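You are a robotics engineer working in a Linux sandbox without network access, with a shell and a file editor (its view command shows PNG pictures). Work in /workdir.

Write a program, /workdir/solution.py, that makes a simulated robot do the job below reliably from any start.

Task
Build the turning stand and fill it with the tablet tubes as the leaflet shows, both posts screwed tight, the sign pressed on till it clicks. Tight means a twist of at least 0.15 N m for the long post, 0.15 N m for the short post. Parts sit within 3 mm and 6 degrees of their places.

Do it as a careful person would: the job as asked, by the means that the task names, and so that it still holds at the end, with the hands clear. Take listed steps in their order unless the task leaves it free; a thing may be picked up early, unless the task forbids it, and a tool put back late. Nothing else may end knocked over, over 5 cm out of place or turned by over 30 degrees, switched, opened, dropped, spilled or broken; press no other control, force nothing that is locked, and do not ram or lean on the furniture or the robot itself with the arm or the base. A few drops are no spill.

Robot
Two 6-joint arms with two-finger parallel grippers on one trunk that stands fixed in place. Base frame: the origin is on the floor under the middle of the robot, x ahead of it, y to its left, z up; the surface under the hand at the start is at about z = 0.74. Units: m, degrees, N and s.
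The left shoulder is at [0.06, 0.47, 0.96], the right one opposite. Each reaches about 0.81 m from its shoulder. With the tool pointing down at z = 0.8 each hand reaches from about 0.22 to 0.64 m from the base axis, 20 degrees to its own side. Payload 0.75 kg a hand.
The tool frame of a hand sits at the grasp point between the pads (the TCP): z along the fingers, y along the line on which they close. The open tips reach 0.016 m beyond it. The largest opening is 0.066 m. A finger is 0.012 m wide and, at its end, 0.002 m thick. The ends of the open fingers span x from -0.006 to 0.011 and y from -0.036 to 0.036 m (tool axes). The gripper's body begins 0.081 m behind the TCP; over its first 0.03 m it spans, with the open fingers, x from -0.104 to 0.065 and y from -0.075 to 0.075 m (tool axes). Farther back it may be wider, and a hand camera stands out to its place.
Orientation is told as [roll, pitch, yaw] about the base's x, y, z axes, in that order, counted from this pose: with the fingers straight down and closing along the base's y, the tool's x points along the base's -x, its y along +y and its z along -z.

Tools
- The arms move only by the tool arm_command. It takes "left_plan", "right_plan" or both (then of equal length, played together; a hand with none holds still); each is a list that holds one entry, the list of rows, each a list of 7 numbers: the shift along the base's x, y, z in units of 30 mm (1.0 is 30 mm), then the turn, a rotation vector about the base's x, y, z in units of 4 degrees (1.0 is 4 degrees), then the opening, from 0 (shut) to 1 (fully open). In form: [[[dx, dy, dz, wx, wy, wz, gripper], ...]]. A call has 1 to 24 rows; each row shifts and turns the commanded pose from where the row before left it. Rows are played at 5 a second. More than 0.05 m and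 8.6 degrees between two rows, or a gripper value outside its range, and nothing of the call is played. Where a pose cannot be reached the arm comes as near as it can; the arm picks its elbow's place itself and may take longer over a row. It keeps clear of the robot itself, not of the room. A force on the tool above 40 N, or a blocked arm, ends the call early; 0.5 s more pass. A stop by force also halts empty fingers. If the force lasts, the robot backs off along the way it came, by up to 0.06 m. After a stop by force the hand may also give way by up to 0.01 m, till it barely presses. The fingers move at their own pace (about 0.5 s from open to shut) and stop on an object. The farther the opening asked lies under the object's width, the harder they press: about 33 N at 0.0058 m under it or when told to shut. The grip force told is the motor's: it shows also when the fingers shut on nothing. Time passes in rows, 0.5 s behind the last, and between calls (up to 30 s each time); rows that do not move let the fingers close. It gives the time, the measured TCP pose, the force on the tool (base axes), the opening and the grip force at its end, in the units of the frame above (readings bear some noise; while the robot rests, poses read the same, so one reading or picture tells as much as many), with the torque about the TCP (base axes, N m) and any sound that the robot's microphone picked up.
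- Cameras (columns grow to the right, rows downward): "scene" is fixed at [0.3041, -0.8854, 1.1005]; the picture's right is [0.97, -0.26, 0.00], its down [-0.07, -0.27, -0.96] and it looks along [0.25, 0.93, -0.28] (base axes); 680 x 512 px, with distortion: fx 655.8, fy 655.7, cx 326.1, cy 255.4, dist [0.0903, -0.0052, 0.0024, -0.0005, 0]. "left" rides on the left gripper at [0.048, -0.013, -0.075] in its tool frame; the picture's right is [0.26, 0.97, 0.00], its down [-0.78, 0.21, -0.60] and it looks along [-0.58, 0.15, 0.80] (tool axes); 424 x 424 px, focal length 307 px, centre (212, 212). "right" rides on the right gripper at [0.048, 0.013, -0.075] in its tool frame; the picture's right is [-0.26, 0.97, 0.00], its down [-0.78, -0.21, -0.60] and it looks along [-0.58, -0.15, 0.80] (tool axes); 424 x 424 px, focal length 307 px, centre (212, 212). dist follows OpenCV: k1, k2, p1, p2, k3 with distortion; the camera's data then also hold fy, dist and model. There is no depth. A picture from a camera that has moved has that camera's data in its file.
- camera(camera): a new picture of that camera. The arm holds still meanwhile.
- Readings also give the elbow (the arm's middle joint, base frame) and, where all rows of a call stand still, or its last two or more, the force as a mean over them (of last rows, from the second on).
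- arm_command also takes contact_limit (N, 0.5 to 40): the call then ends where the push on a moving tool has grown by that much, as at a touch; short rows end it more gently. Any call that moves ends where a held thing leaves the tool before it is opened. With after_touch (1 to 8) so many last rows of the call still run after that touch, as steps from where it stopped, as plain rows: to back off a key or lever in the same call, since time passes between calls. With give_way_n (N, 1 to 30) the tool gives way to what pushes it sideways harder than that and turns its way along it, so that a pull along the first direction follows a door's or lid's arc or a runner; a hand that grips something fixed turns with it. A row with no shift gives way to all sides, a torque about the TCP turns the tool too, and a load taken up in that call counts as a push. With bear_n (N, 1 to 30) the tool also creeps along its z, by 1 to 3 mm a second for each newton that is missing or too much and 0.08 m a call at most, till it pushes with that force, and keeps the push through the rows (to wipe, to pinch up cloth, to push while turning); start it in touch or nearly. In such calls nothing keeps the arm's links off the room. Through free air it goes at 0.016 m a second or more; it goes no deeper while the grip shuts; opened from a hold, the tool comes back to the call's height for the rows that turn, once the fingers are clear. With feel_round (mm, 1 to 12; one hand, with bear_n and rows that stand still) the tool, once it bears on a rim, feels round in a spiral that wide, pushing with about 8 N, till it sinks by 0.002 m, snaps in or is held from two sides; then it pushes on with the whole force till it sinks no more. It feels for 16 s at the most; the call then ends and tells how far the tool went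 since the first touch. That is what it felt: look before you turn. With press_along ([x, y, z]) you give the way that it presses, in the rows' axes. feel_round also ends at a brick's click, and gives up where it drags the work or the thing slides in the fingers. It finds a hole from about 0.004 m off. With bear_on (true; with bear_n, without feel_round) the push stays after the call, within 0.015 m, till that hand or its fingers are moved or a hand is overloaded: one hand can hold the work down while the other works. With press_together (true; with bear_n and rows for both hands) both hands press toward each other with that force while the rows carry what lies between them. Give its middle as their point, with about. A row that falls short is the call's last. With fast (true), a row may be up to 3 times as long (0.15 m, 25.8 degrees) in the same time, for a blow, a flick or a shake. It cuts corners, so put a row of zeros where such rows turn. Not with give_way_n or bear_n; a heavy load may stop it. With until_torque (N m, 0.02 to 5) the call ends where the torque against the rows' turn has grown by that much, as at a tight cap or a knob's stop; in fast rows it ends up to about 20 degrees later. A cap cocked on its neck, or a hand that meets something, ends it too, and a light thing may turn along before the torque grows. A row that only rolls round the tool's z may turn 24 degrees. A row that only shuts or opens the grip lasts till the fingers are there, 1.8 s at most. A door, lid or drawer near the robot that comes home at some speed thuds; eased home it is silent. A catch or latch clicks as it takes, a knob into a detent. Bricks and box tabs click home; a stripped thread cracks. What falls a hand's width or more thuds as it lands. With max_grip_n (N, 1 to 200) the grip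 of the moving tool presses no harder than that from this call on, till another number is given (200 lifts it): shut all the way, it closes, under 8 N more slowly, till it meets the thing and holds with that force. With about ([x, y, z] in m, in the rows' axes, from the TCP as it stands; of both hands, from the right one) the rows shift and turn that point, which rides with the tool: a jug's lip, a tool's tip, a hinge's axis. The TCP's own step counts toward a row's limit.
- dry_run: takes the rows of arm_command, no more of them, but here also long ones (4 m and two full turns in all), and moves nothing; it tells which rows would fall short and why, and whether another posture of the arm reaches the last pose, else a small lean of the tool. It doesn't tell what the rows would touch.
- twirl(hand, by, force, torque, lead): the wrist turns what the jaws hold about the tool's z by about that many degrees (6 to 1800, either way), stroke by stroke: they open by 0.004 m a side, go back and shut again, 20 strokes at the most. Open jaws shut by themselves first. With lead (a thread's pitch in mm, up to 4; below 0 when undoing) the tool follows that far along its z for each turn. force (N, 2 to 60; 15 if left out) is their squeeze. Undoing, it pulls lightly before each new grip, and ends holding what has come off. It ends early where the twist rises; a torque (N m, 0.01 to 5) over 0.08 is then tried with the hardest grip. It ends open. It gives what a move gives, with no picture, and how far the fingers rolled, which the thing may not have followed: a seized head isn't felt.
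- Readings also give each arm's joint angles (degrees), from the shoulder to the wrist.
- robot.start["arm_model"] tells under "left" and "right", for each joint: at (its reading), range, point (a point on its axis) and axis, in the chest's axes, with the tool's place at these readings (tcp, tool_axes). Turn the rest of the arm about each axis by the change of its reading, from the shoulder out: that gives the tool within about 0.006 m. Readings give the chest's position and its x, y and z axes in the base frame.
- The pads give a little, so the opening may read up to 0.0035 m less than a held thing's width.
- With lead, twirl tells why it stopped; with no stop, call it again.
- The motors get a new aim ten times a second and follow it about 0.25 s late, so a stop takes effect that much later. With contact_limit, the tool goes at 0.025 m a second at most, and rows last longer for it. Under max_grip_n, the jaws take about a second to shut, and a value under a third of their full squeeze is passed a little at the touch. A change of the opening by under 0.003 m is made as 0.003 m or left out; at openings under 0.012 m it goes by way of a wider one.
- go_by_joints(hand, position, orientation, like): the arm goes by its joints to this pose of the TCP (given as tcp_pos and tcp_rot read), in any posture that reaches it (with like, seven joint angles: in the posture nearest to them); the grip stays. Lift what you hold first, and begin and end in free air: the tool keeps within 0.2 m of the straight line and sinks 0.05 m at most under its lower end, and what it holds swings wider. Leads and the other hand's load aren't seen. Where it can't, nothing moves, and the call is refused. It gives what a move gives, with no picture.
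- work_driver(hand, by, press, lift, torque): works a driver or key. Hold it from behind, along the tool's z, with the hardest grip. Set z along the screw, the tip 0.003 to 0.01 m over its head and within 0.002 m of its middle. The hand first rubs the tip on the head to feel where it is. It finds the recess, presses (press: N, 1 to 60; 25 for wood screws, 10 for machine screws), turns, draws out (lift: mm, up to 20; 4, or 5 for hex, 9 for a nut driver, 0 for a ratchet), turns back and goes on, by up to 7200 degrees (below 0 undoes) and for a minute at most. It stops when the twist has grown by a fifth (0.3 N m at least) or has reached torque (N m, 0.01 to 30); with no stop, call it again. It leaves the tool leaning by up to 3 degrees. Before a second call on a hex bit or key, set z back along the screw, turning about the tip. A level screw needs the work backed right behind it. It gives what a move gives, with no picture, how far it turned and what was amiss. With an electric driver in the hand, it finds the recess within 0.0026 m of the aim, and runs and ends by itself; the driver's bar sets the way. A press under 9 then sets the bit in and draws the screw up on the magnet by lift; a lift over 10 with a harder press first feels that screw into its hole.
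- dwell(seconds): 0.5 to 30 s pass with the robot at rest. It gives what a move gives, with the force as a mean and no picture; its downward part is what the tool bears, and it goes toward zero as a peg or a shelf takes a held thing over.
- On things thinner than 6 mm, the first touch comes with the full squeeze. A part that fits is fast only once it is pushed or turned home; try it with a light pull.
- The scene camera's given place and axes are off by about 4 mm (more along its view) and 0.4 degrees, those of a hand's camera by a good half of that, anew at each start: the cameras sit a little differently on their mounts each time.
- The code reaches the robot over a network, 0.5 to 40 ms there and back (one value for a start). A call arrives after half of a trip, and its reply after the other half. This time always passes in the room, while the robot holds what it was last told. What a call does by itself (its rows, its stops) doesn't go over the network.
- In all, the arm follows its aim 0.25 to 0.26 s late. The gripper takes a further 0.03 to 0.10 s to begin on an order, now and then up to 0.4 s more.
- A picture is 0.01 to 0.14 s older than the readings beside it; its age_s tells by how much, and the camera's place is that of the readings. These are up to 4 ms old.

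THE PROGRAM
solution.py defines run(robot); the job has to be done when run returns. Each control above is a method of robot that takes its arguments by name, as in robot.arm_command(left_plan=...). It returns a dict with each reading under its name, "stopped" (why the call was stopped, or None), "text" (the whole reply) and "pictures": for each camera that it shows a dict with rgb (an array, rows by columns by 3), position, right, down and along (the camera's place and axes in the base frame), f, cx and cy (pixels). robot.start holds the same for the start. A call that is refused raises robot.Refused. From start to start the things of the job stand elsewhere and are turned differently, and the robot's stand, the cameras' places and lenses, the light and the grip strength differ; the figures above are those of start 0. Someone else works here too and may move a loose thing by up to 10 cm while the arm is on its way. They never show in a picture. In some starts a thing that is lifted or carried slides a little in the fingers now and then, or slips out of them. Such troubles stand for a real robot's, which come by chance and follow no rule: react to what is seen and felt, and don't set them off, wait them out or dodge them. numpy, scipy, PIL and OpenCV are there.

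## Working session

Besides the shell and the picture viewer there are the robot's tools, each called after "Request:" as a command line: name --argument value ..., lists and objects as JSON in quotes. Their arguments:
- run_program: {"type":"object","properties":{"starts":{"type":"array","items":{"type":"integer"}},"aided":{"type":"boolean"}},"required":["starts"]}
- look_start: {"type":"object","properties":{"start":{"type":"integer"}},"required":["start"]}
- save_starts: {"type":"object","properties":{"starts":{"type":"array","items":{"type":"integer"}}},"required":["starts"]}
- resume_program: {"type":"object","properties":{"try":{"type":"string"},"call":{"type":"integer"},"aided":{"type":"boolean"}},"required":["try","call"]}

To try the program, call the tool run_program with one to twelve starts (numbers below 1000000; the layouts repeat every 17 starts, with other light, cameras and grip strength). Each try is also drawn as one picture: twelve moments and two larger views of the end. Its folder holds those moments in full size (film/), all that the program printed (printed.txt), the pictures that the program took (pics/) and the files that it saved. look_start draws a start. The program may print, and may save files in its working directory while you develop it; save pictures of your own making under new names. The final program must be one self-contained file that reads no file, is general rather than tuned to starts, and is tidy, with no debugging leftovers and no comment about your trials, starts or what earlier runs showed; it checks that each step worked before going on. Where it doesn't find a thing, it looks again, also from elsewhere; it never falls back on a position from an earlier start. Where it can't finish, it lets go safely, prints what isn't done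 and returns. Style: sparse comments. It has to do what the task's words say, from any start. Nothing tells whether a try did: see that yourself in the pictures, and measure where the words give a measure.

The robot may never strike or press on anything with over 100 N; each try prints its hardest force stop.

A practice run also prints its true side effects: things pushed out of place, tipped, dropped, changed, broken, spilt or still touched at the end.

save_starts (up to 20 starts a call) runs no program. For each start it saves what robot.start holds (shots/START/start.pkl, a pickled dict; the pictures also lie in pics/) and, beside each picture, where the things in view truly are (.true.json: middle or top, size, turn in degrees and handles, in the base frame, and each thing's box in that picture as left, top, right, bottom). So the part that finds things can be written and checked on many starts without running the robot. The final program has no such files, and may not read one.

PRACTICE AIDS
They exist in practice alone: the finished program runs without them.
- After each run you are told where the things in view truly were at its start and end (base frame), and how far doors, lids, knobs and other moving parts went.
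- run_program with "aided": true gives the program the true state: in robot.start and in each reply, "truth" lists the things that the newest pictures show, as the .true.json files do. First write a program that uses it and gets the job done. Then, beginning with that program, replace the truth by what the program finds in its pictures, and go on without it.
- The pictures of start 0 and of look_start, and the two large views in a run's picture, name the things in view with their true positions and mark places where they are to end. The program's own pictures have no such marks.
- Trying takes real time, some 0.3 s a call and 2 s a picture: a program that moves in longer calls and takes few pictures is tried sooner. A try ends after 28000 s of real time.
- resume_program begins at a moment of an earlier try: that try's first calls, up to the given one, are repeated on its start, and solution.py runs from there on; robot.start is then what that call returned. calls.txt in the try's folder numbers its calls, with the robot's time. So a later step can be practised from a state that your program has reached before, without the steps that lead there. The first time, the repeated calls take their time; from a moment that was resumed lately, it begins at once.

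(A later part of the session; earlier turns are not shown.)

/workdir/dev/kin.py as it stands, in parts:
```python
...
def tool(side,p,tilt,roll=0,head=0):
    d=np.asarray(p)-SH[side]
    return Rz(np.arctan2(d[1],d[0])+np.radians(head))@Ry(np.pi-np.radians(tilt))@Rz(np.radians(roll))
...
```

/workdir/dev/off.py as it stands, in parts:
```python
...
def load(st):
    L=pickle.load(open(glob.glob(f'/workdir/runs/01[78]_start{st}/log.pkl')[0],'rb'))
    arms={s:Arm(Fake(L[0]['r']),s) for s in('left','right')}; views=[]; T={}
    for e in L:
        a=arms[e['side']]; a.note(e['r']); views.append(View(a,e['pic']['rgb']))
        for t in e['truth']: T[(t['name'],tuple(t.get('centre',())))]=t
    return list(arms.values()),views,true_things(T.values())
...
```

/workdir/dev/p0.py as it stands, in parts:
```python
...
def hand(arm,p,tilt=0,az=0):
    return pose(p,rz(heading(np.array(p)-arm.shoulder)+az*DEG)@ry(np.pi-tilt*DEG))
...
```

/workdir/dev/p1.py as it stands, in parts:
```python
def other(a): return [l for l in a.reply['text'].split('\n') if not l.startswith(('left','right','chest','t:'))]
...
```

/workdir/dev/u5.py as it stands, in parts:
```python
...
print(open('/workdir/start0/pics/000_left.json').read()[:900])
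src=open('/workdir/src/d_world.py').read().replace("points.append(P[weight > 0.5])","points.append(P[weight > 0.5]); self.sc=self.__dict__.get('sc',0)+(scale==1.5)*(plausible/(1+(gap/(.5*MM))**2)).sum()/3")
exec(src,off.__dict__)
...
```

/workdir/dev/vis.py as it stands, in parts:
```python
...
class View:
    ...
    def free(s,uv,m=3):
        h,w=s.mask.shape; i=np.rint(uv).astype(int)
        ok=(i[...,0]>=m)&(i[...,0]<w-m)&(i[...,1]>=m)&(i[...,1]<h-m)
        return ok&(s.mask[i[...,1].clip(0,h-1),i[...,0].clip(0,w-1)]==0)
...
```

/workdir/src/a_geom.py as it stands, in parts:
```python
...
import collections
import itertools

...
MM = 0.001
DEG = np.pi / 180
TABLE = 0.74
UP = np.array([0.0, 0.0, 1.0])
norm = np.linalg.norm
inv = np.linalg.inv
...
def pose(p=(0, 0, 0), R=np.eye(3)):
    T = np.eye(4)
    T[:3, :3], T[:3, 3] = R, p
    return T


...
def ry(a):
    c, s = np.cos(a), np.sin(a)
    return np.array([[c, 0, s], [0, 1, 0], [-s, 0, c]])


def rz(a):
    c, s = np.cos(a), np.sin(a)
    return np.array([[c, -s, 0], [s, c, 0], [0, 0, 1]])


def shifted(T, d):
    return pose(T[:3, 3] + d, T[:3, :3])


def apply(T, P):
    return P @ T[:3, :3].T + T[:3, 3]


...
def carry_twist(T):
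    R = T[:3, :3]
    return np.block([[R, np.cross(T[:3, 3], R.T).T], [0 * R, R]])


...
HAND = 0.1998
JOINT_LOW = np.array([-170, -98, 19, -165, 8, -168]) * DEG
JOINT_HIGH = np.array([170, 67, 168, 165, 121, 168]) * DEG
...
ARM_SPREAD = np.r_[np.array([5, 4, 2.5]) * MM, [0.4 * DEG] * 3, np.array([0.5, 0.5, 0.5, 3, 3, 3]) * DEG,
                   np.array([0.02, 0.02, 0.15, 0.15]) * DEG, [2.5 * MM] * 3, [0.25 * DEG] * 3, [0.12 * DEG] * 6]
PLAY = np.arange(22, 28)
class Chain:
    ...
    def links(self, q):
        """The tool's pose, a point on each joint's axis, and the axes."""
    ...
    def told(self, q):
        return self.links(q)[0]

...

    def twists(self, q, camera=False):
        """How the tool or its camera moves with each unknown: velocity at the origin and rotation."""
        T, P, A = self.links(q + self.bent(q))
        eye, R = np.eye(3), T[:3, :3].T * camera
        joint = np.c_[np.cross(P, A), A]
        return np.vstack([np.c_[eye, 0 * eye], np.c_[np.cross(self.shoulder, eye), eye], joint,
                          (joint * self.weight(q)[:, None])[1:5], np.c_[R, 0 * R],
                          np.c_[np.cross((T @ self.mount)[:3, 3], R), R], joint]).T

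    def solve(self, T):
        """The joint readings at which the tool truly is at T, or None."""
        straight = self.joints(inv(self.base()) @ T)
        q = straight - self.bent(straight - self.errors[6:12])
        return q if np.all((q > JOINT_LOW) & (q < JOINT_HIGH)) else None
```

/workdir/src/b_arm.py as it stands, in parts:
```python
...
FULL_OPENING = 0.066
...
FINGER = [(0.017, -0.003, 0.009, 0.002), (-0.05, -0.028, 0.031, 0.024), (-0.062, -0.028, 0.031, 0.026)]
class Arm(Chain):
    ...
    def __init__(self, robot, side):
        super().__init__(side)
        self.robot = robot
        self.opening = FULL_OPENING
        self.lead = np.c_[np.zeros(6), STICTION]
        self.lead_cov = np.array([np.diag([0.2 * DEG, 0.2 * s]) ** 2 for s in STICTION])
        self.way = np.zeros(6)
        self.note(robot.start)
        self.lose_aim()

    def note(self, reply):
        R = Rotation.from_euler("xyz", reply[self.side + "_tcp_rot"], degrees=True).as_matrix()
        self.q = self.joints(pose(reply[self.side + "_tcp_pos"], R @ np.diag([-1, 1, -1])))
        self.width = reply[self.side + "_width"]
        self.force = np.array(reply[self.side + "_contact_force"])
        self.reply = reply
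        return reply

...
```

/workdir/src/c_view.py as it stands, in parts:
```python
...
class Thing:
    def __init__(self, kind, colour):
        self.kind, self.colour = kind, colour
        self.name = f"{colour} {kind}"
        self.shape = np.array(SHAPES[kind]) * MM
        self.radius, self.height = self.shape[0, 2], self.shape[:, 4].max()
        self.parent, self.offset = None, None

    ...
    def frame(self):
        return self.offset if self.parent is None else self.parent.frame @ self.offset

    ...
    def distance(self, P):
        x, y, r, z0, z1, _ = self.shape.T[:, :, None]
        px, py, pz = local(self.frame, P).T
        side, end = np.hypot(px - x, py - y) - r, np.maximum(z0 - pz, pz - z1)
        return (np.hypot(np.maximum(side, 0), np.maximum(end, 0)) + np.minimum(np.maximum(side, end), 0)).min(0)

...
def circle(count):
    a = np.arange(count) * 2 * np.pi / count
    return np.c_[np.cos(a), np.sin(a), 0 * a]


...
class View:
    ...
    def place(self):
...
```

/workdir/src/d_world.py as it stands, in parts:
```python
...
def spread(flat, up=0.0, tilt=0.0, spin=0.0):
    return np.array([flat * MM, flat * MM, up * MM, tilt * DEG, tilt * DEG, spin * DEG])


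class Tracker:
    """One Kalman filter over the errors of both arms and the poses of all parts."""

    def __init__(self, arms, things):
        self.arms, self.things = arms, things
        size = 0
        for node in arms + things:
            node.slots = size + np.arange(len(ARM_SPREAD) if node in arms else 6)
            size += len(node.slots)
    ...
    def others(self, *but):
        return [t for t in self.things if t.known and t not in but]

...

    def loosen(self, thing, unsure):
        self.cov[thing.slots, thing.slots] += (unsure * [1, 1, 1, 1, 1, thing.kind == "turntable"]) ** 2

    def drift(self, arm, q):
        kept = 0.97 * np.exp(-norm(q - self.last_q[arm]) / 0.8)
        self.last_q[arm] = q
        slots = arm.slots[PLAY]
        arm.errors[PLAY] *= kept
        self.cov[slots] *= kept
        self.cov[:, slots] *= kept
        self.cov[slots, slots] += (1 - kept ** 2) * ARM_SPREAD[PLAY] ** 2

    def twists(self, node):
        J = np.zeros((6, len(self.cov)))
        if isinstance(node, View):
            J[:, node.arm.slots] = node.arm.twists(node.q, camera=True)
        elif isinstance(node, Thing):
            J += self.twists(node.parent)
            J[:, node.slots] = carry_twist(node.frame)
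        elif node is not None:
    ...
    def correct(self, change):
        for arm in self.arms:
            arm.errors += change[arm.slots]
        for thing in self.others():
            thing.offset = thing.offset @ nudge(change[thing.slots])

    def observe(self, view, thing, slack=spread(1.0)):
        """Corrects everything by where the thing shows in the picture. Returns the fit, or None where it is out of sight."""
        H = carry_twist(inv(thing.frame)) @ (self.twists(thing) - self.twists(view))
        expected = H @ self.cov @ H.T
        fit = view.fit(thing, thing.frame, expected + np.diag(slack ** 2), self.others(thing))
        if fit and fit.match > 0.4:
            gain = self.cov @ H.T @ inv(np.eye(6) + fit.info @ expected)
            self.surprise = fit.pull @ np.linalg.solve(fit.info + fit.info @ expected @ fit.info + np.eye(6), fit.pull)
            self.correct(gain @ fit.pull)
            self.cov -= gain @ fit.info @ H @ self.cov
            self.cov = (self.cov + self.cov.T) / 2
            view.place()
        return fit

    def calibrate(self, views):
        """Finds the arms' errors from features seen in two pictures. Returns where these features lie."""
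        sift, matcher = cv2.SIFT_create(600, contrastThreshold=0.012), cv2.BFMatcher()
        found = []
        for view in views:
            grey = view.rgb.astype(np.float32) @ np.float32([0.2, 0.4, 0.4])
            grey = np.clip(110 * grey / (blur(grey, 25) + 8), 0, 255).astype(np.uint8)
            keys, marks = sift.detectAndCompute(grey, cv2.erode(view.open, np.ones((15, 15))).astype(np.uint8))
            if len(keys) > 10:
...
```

```bash
cd /workdir && ls runs/018_start29 runs/018_start29/pics | head -20; head -5 runs/018_start29/calls.txt; du -sh runs; df -h . | tail -1
cat > src/f_plan.py <<'E'


# ---------------------------------------------------------------- planning

# Where a part is held, in mm: its width there, the place along the fingers, the fingertips' height over its bottom.
GRIPS = {"foot": (12, 8, 24), "bearing": (36, 14, 1.5), "turntable": (25, 11, 24), "long post": (25, 6, 64),
         "short post": (25, 6, 51), "sign": (52, 6, 20), "tube": (29, 6, 59)}
SLIGHT_TILTS = np.array([0, 10, -10, 18, -18, 26, -26, 35]) * DEG
ALL_TILTS = np.r_[SLIGHT_TILTS, np.array([-35, 45, -45, 55, 65]) * DEG]
# Balls round the gripper's rail, motor, wrist and cameras, in mm: x, y, z, radius.
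HAND_BALLS = MM * np.array([(x, y, -95, 19) for x in (-12, 12) for y in range(-63, 64, 18)]
                           + [(-12, 0, -122, 27), (12, 0, -122, 27), (0, 0, -150, 39), (0, 0, -175, 39),
                              (54, -14, -83, 22), (38, -7, -98, 19), (-88, 0, -111, 34), (-62, 0, -111, 34)])
Stance = collections.namedtuple("Stance", "cost arm hold")


def finger_balls():
    sections = np.transpose(FINGER[::-1])
    for z in np.arange(16, -80, -7) * MM:
        x0, x1, thick = (np.interp(z, sections[0], values) for values in sections[1:])
        for x, side in itertools.product(np.linspace(x0 + thick / 2, x1 - thick / 2, 3), (1, -1)):
            yield x, side * thick / 2, z, thick / 2


FINGER_BALLS = np.array(list(finger_balls()))


def hand_balls(arm, width):
    return np.vstack([FINGER_BALLS + np.sign(FINGER_BALLS) * [0, width / 2, 0, 0], HAND_BALLS * [1, arm.sign, 1, 1]])


def girth(thing):
    return GRIPS[thing.kind][0] * MM


def gape(thing):
    return min(girth(thing) + (11 if thing.kind == "tube" else 20) * MM, FULL_OPENING)


def headroom(thing):
    """How far the hand has to rise from its grasp to be clear above the thing."""
    return thing.height - GRIPS[thing.kind][2] * MM + 14 * MM


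def grasp(thing, tilt):
    """The tool's pose in the thing's frame."""
    _, pad, low = np.multiply(GRIPS[thing.kind], MM)
    hold = pose(R=ry(np.pi - tilt)) @ pose([-3 * MM * np.sin(tilt), 0, -pad])
    z, x0, x1, _ = FINGER[0]
    return shifted(hold, (low - apply(hold, np.array([[x0, 0, z], [x1, 0, z]]))[:, 2].min()) * UP)


def strain(path):
    """Grows as joints come near their limits or the wrist turns far aside."""
    path = np.array(path)
    spare = np.minimum(path - JOINT_LOW, JOINT_HIGH - path).min(0)
    return np.exp(-spare / (10 * DEG)).sum() + 0.25 * abs(path[0, 3]) + 0.1 * abs(path[0, 5])


def off_line(P, a, b):
    """Distance on the table from P to the line between a and b."""
    P, a, b = (np.asarray(v)[..., :2] for v in (P, a, b))
    along = np.clip(((P - a) * (b - a)).sum(-1) / (((b - a) ** 2).sum(-1) + 1e-12), 0, 1)
    return norm(a + along[..., None] * (b - a) - P, axis=-1)


class Planner:
    def __init__(self, world, clutter):
        self.world, self.clutter = world, clutter

    def gaps(self, arm, path, width, obstacles, load=None):
        """For each posture, the least distance from the arm and its load to anything else."""
        balls = hand_balls(arm, width)
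        if load:
            skin = np.vstack([r * circle(8 + int(r / (4 * MM))) + [x, y, z] for x, y, r, z0, z1, _ in load.shape
                              for z in np.linspace(z0, z1, 2 + int((z1 - z0) / 0.02))])
            balls = np.vstack([balls, np.c_[apply(load.offset, skin), 0 * skin[:, 0]]])
        radii, P, base = np.r_[balls[:, 3], [45 * MM] * 8], [], arm.base()
        for q in path:
            T, joints, _ = arm.links(q + arm.errors[6:12])
            P.append(apply(base, np.vstack([apply(T, balls[:, :3]), np.linspace(joints[2], joints[3], 8)])))
        P = np.vstack(P)
        gap = np.minimum(self.clutter.distance(P), P[:, 2] - TABLE + 4 * MM)
        for thing in obstacles:
            off = P - apply(thing.frame, thing.height / 2 * UP)
            near = np.einsum("ij,ij->i", off, off) < (np.hypot(thing.radius, thing.height / 2) + 0.075) ** 2
            if near.any():
                gap[near] = np.minimum(gap[near], thing.distance(P[near]))
        return (gap.reshape(len(path), -1) - radii).min(1)

    def stance(self, arm, thing, T, hold, sweep, obstacles=None):
        """The best turn of a hold about the axis of the thing at T. sweep gives the tool's poses that must be free."""
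        if norm(T[:3, 3] - arm.shoulder) > 0.85:
            return None
        obstacles = self.world.others(thing) if obstacles is None else obstacles
        options, best = [], None
        for angle in np.arange(0, 360, 12) * DEG:
            turned = pose(R=rz(angle)) @ hold
            tools = sweep(T @ turned)
            if all(norm(tool[:3, 3] - HAND * tool[:3, 2] - arm.shoulder) < 0.62 for tool in tools):
                path = [arm.solve(tool) for tool in tools]
                if all(q is not None for q in path) and np.ptp(path, axis=0).max() < 100 * DEG:
                    options.append((strain(path) + 1.5 * (1 + tools[0][2, 2]) + 5 * abs(tools[0][2, 1]), turned, path))
        for cost, turned, path in sorted(options, key=lambda option: option[0]):
            if best and cost > best.cost:
                break
            gap = self.gaps(arm, path, gape(thing), obstacles).min()
            cost += 3 * np.exp(-gap / (5 * MM))
            if gap > 2 * MM and (not best or cost < best.cost):
                best = Stance(cost, arm, turned)
        return best

    def stances(self, thing, T, tilts, rise, arms, obstacles=None):
        """For each arm and tilt that can, the best way to come down on the thing at T."""
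        found = {}
        for arm, tilt in itertools.product(arms, tilts):
            hold, balls = grasp(thing, tilt), hand_balls(arm, gape(thing))
            if (thing.distance(apply(thing.frame @ hold, balls[:, :3])) - balls[:, 3]).min() > 0:
                found[arm, tilt] = self.stance(arm, thing, T, hold, rising(rise), obstacles)
        return {key: stance for key, stance in found.items() if stance}

    def route(self, arm, goal, load):
        """Joint waypoints to the goal that keep clear of everything, or None."""
        obstacles, width = self.world.others(load), max(arm.width, arm.opening)
        ends = [arm.q, goal]
        end_gaps = self.gaps(arm, ends, width, obstacles, load)
        end_places = np.array([arm.told(q)[:3, 3] for q in ends])
        detours = np.array([(0, -up - back, 1.2 * back, 0, up - 0.2 * back, 0)
                            for up in (0, 7, 15, 25, 38) for back in (0, 20, 45)]) * DEG
        nodes = [np.clip(q + d, np.minimum(JOINT_LOW, q), np.maximum(JOINT_HIGH - 4 * DEG, q)) for q in ends for d in detours]

        @functools.cache
        def spare(i, j):
            path = np.linspace(nodes[i], nodes[j], 3 + int(effort(nodes[i] - nodes[j]) / 0.025))
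            places = np.array([arm.told(q)[:3, 3] for q in path])
            wanted = (end_gaps - 3 * MM + 0.15 * norm(places[:, None] - end_places, axis=2)).min(1)
            return (self.gaps(arm, path, width, obstacles, load) - np.minimum(wanted, 25 * MM)).min()

        last = len(detours)
        routes = [list(dict.fromkeys([0, i, last + j, last])) for i in range(last) for j in range(last)]
        routes.sort(key=lambda r: sum(0.15 + effort(nodes[i] - nodes[j]) for i, j in zip(r, r[1:])))
        for allowed in (0, -5 * MM):
            for route in routes:
                if all(spare(i, j) > allowed for i, j in zip(route, route[1:])):
                    return [nodes[i] for i in route[1:]]
        return None

    def in_reach(self, arm, P, site, reach):
        """Whether the arm gets to places P past a stand at the site."""
        return (norm((P - arm.shoulder)[..., :2], axis=-1) < reach) & (off_line(site, arm.shoulder, P) > 0.115)

    def in_the_way(self, thing, P, foot, site):
        blocks = off_line(P, foot.at, site) < foot.radius + thing.radius + 8 * MM
        if thing.name in ("brass bearing", "orange turntable"):
            return blocks
        return blocks | ~np.any([self.in_reach(arm, P, site, 0.78) for arm in self.world.arms], 0)

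    def free_table(self, radius, step):
        P = np.array([(x, y, TABLE) for x in np.arange(self.clutter.front + radius, 0.68, step) for y in np.arange(-0.5, 0.5, step)])
        return P[self.clutter.distance(P + 12 * MM * UP) > radius + 0.06]

    def sites(self, foot):
        """Places for the stand, best first: one hand has to reach straight down on its top, the other at a slant."""
        P = self.free_table(foot.radius - 0.01, 0.01)
        left, right = (norm((P - arm.shoulder)[:, :2], axis=1) for arm in self.world.arms)
        cost = 2 * norm(P - foot.at, axis=1) + 25 * np.maximum(left - 0.6, 0) + 25 * np.maximum(right - 0.63, 0)
        for thing in self.world.others(foot):
            cost += self.in_the_way(thing, thing.at, foot, P) + np.exp(-(norm(P - thing.at, axis=1) - thing.radius) ** 2 / 0.01) / 3
        fit = np.minimum(left, right) < 0.51
        return P[fit][np.argsort(cost[fit])]

    def spots(self, thing, foot, site):
        """Free places on the table from which the thing can go straight to the stand, best first."""
        P = self.free_table(thing.radius + 0.01, 0.02)
        room = np.min([other.distance(P + 5 * MM * UP) for other in self.world.others(thing)], 0) - thing.radius
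        handy = [self.in_reach(arm, P, site, 0.63) for arm in self.world.arms
                 if norm((site - arm.shoulder)[:2]) < (0.69 if thing.kind == "tube" else 0.63)]
        fit = (room > 0.025) & np.any(handy, 0) & (off_line(P, foot.at, site) > foot.radius + thing.radius + 0.03)
        cost = (norm((P - thing.at)[:, :2], axis=1) + 0.5 * np.exp(-room / 0.03)
                + 3 * np.maximum(0.16 + thing.radius - norm(P - site, axis=1), 0))
        return P[fit][np.argsort(cost[fit])]


def effort(change):
    return norm(change * [0.55, 0.55, 0.4, 0.22, 0.22, 0.11])


def rising(height):
    return lambda tool: [shifted(tool, h * UP) for h in np.linspace(0, height, 3)]
E
python3 - <<'E'
s=open('/workdir/src/a_geom.py').read()
s=s.replace('import itertools','import functools\nimport itertools')
open('/workdir/src/a_geom.py','w').write(s)
s=open('/workdir/src/d_world.py').read()
a=s.index('    def loosen'); b=s.index('    def twists')
s=s[:a]+'''    def loosen(self, thing, unsure):
        self.cov[np.ix_(thing.slots, thing.slots)] += self.doubt(thing, unsure)

    def doubt(self, thing, unsure):
        """A covariance from spreads along the thing's axes, or along the tool's for a thing in the hand."""
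        root = (carry_twist(inv(thing.offset)) if thing.parent in self.arms else np.eye(6)) * unsure
        root[5] *= thing.kind == "turntable"
        return root @ root.T

    def drift(self, arm, q):
        moved, self.last_q[arm] = abs(q - self.last_q[arm]), q
        kept = 0.97 * np.exp(-moved / 0.8 - norm(moved[:5]) / 0.8)
        slots = arm.slots[PLAY]
        arm.errors[PLAY] *= kept
        self.cov[slots] *= kept[:, None]
        self.cov[:, slots] *= kept
        self.cov[slots, slots] += (1 - kept ** 2) * ARM_SPREAD[PLAY] ** 2

'''+s[b:]
a=s.index('    def observe'); b=s.index('    def calibrate')
s=s[:a]+'''    def observe(self, view):
        """Corrects everything by where the things show in the picture. Returns those seen where they should be."""
        self.drift(view.arm, view.q)
        seen = []
        for thing in sorted(self.others(), key=lambda t: (t.parent in self.arms, -t.radius)):
            if thing.parent in self.arms:
                slack = SLIP
            else:
                slack = spread(1.5, 0, 0, 2) if thing.parent is None else spread(0.7, 0.5, 1, 8)
            view.place()
            H = carry_twist(inv(thing.frame)) @ (self.twists(thing) - self.twists(view))
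            expected = H @ self.cov @ H.T
            for stretch in (1, 3):
                fit = view.fit(thing, thing.frame, expected + self.doubt(thing, stretch * slack), self.others(thing))
                if not fit or fit.match > GOOD_MATCH or fit.count < 30:
                    break
            if not fit or fit.match <= GOOD_MATCH:
                thing.missed += bool(fit and fit.count >= 30)
                continue
            if surprise(fit, expected) > 25:
                expected = expected + self.doubt(thing, stretch * slack)
                if surprise(fit, expected) > 40 or fit.count < 30:
                    continue
                self.loosen(thing, stretch * slack)
            gain = self.cov @ H.T @ inv(np.eye(6) + fit.info @ expected)
            self.correct(gain @ fit.pull)
            self.cov -= gain @ fit.info @ H @ self.cov
            self.cov = (self.cov + self.cov.T) / 2
            thing.missed = 0
            seen.append(thing)
        view.place()
        return seen

'''+s[b:]
s=s.replace('''class Tracker:''','''def surprise(fit, expected):
    return fit.pull @ np.linalg.solve(fit.info + fit.info @ expected @ fit.info + np.eye(6), fit.pull)


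GOOD_MATCH = 0.42
# How a thing may shift and turn between the pads, along the tool's axes.
SLIP = np.array([1.5 * MM, 0.2 * MM, 1.5 * MM, 0.4 * DEG, 2 * DEG, 0.4 * DEG])


class Tracker:''')
open('/workdir/src/d_world.py','w').write(s)
s=open('/workdir/src/c_view.py').read()
s=s.replace("self.parent, self.offset = None, None","self.parent, self.offset, self.missed = None, None, 0")
open('/workdir/src/c_view.py','w').write(s)
s=open('/workdir/src/b_arm.py').read()
s=s.replace('''        self.reply = reply
''','''        self.twist = reply[self.side + "_torque"][2]
        self.heard += str(reply.get("heard") or "")
        self.reply = reply
''').replace('''        self.way = np.zeros(6)
        self.note(robot.start)''','''        self.way = np.zeros(6)
        self.heard = ""
        self.note(robot.start)''')
open('/workdir/src/b_arm.py','w').write(s)
E
```

```text
runs/018_start29:
calls.txt
film
film.png
log.pkl
pics
printed.txt
scene.pkl
solution.py

runs/018_start29/pics:
000_left.json
000_left.png
000_right.json
000_right.png
000_scene.json
000_scene.png
001_left.json
001_left.png
005_right.json
1 0.1 s camera
2 0.8 s go_by_joints
3 6.1 s arm_command
4 6.1 s camera
5 6.8 s go_by_joints
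865M	runs
/dev/vda        252G  2.9G   79G   4% /
```

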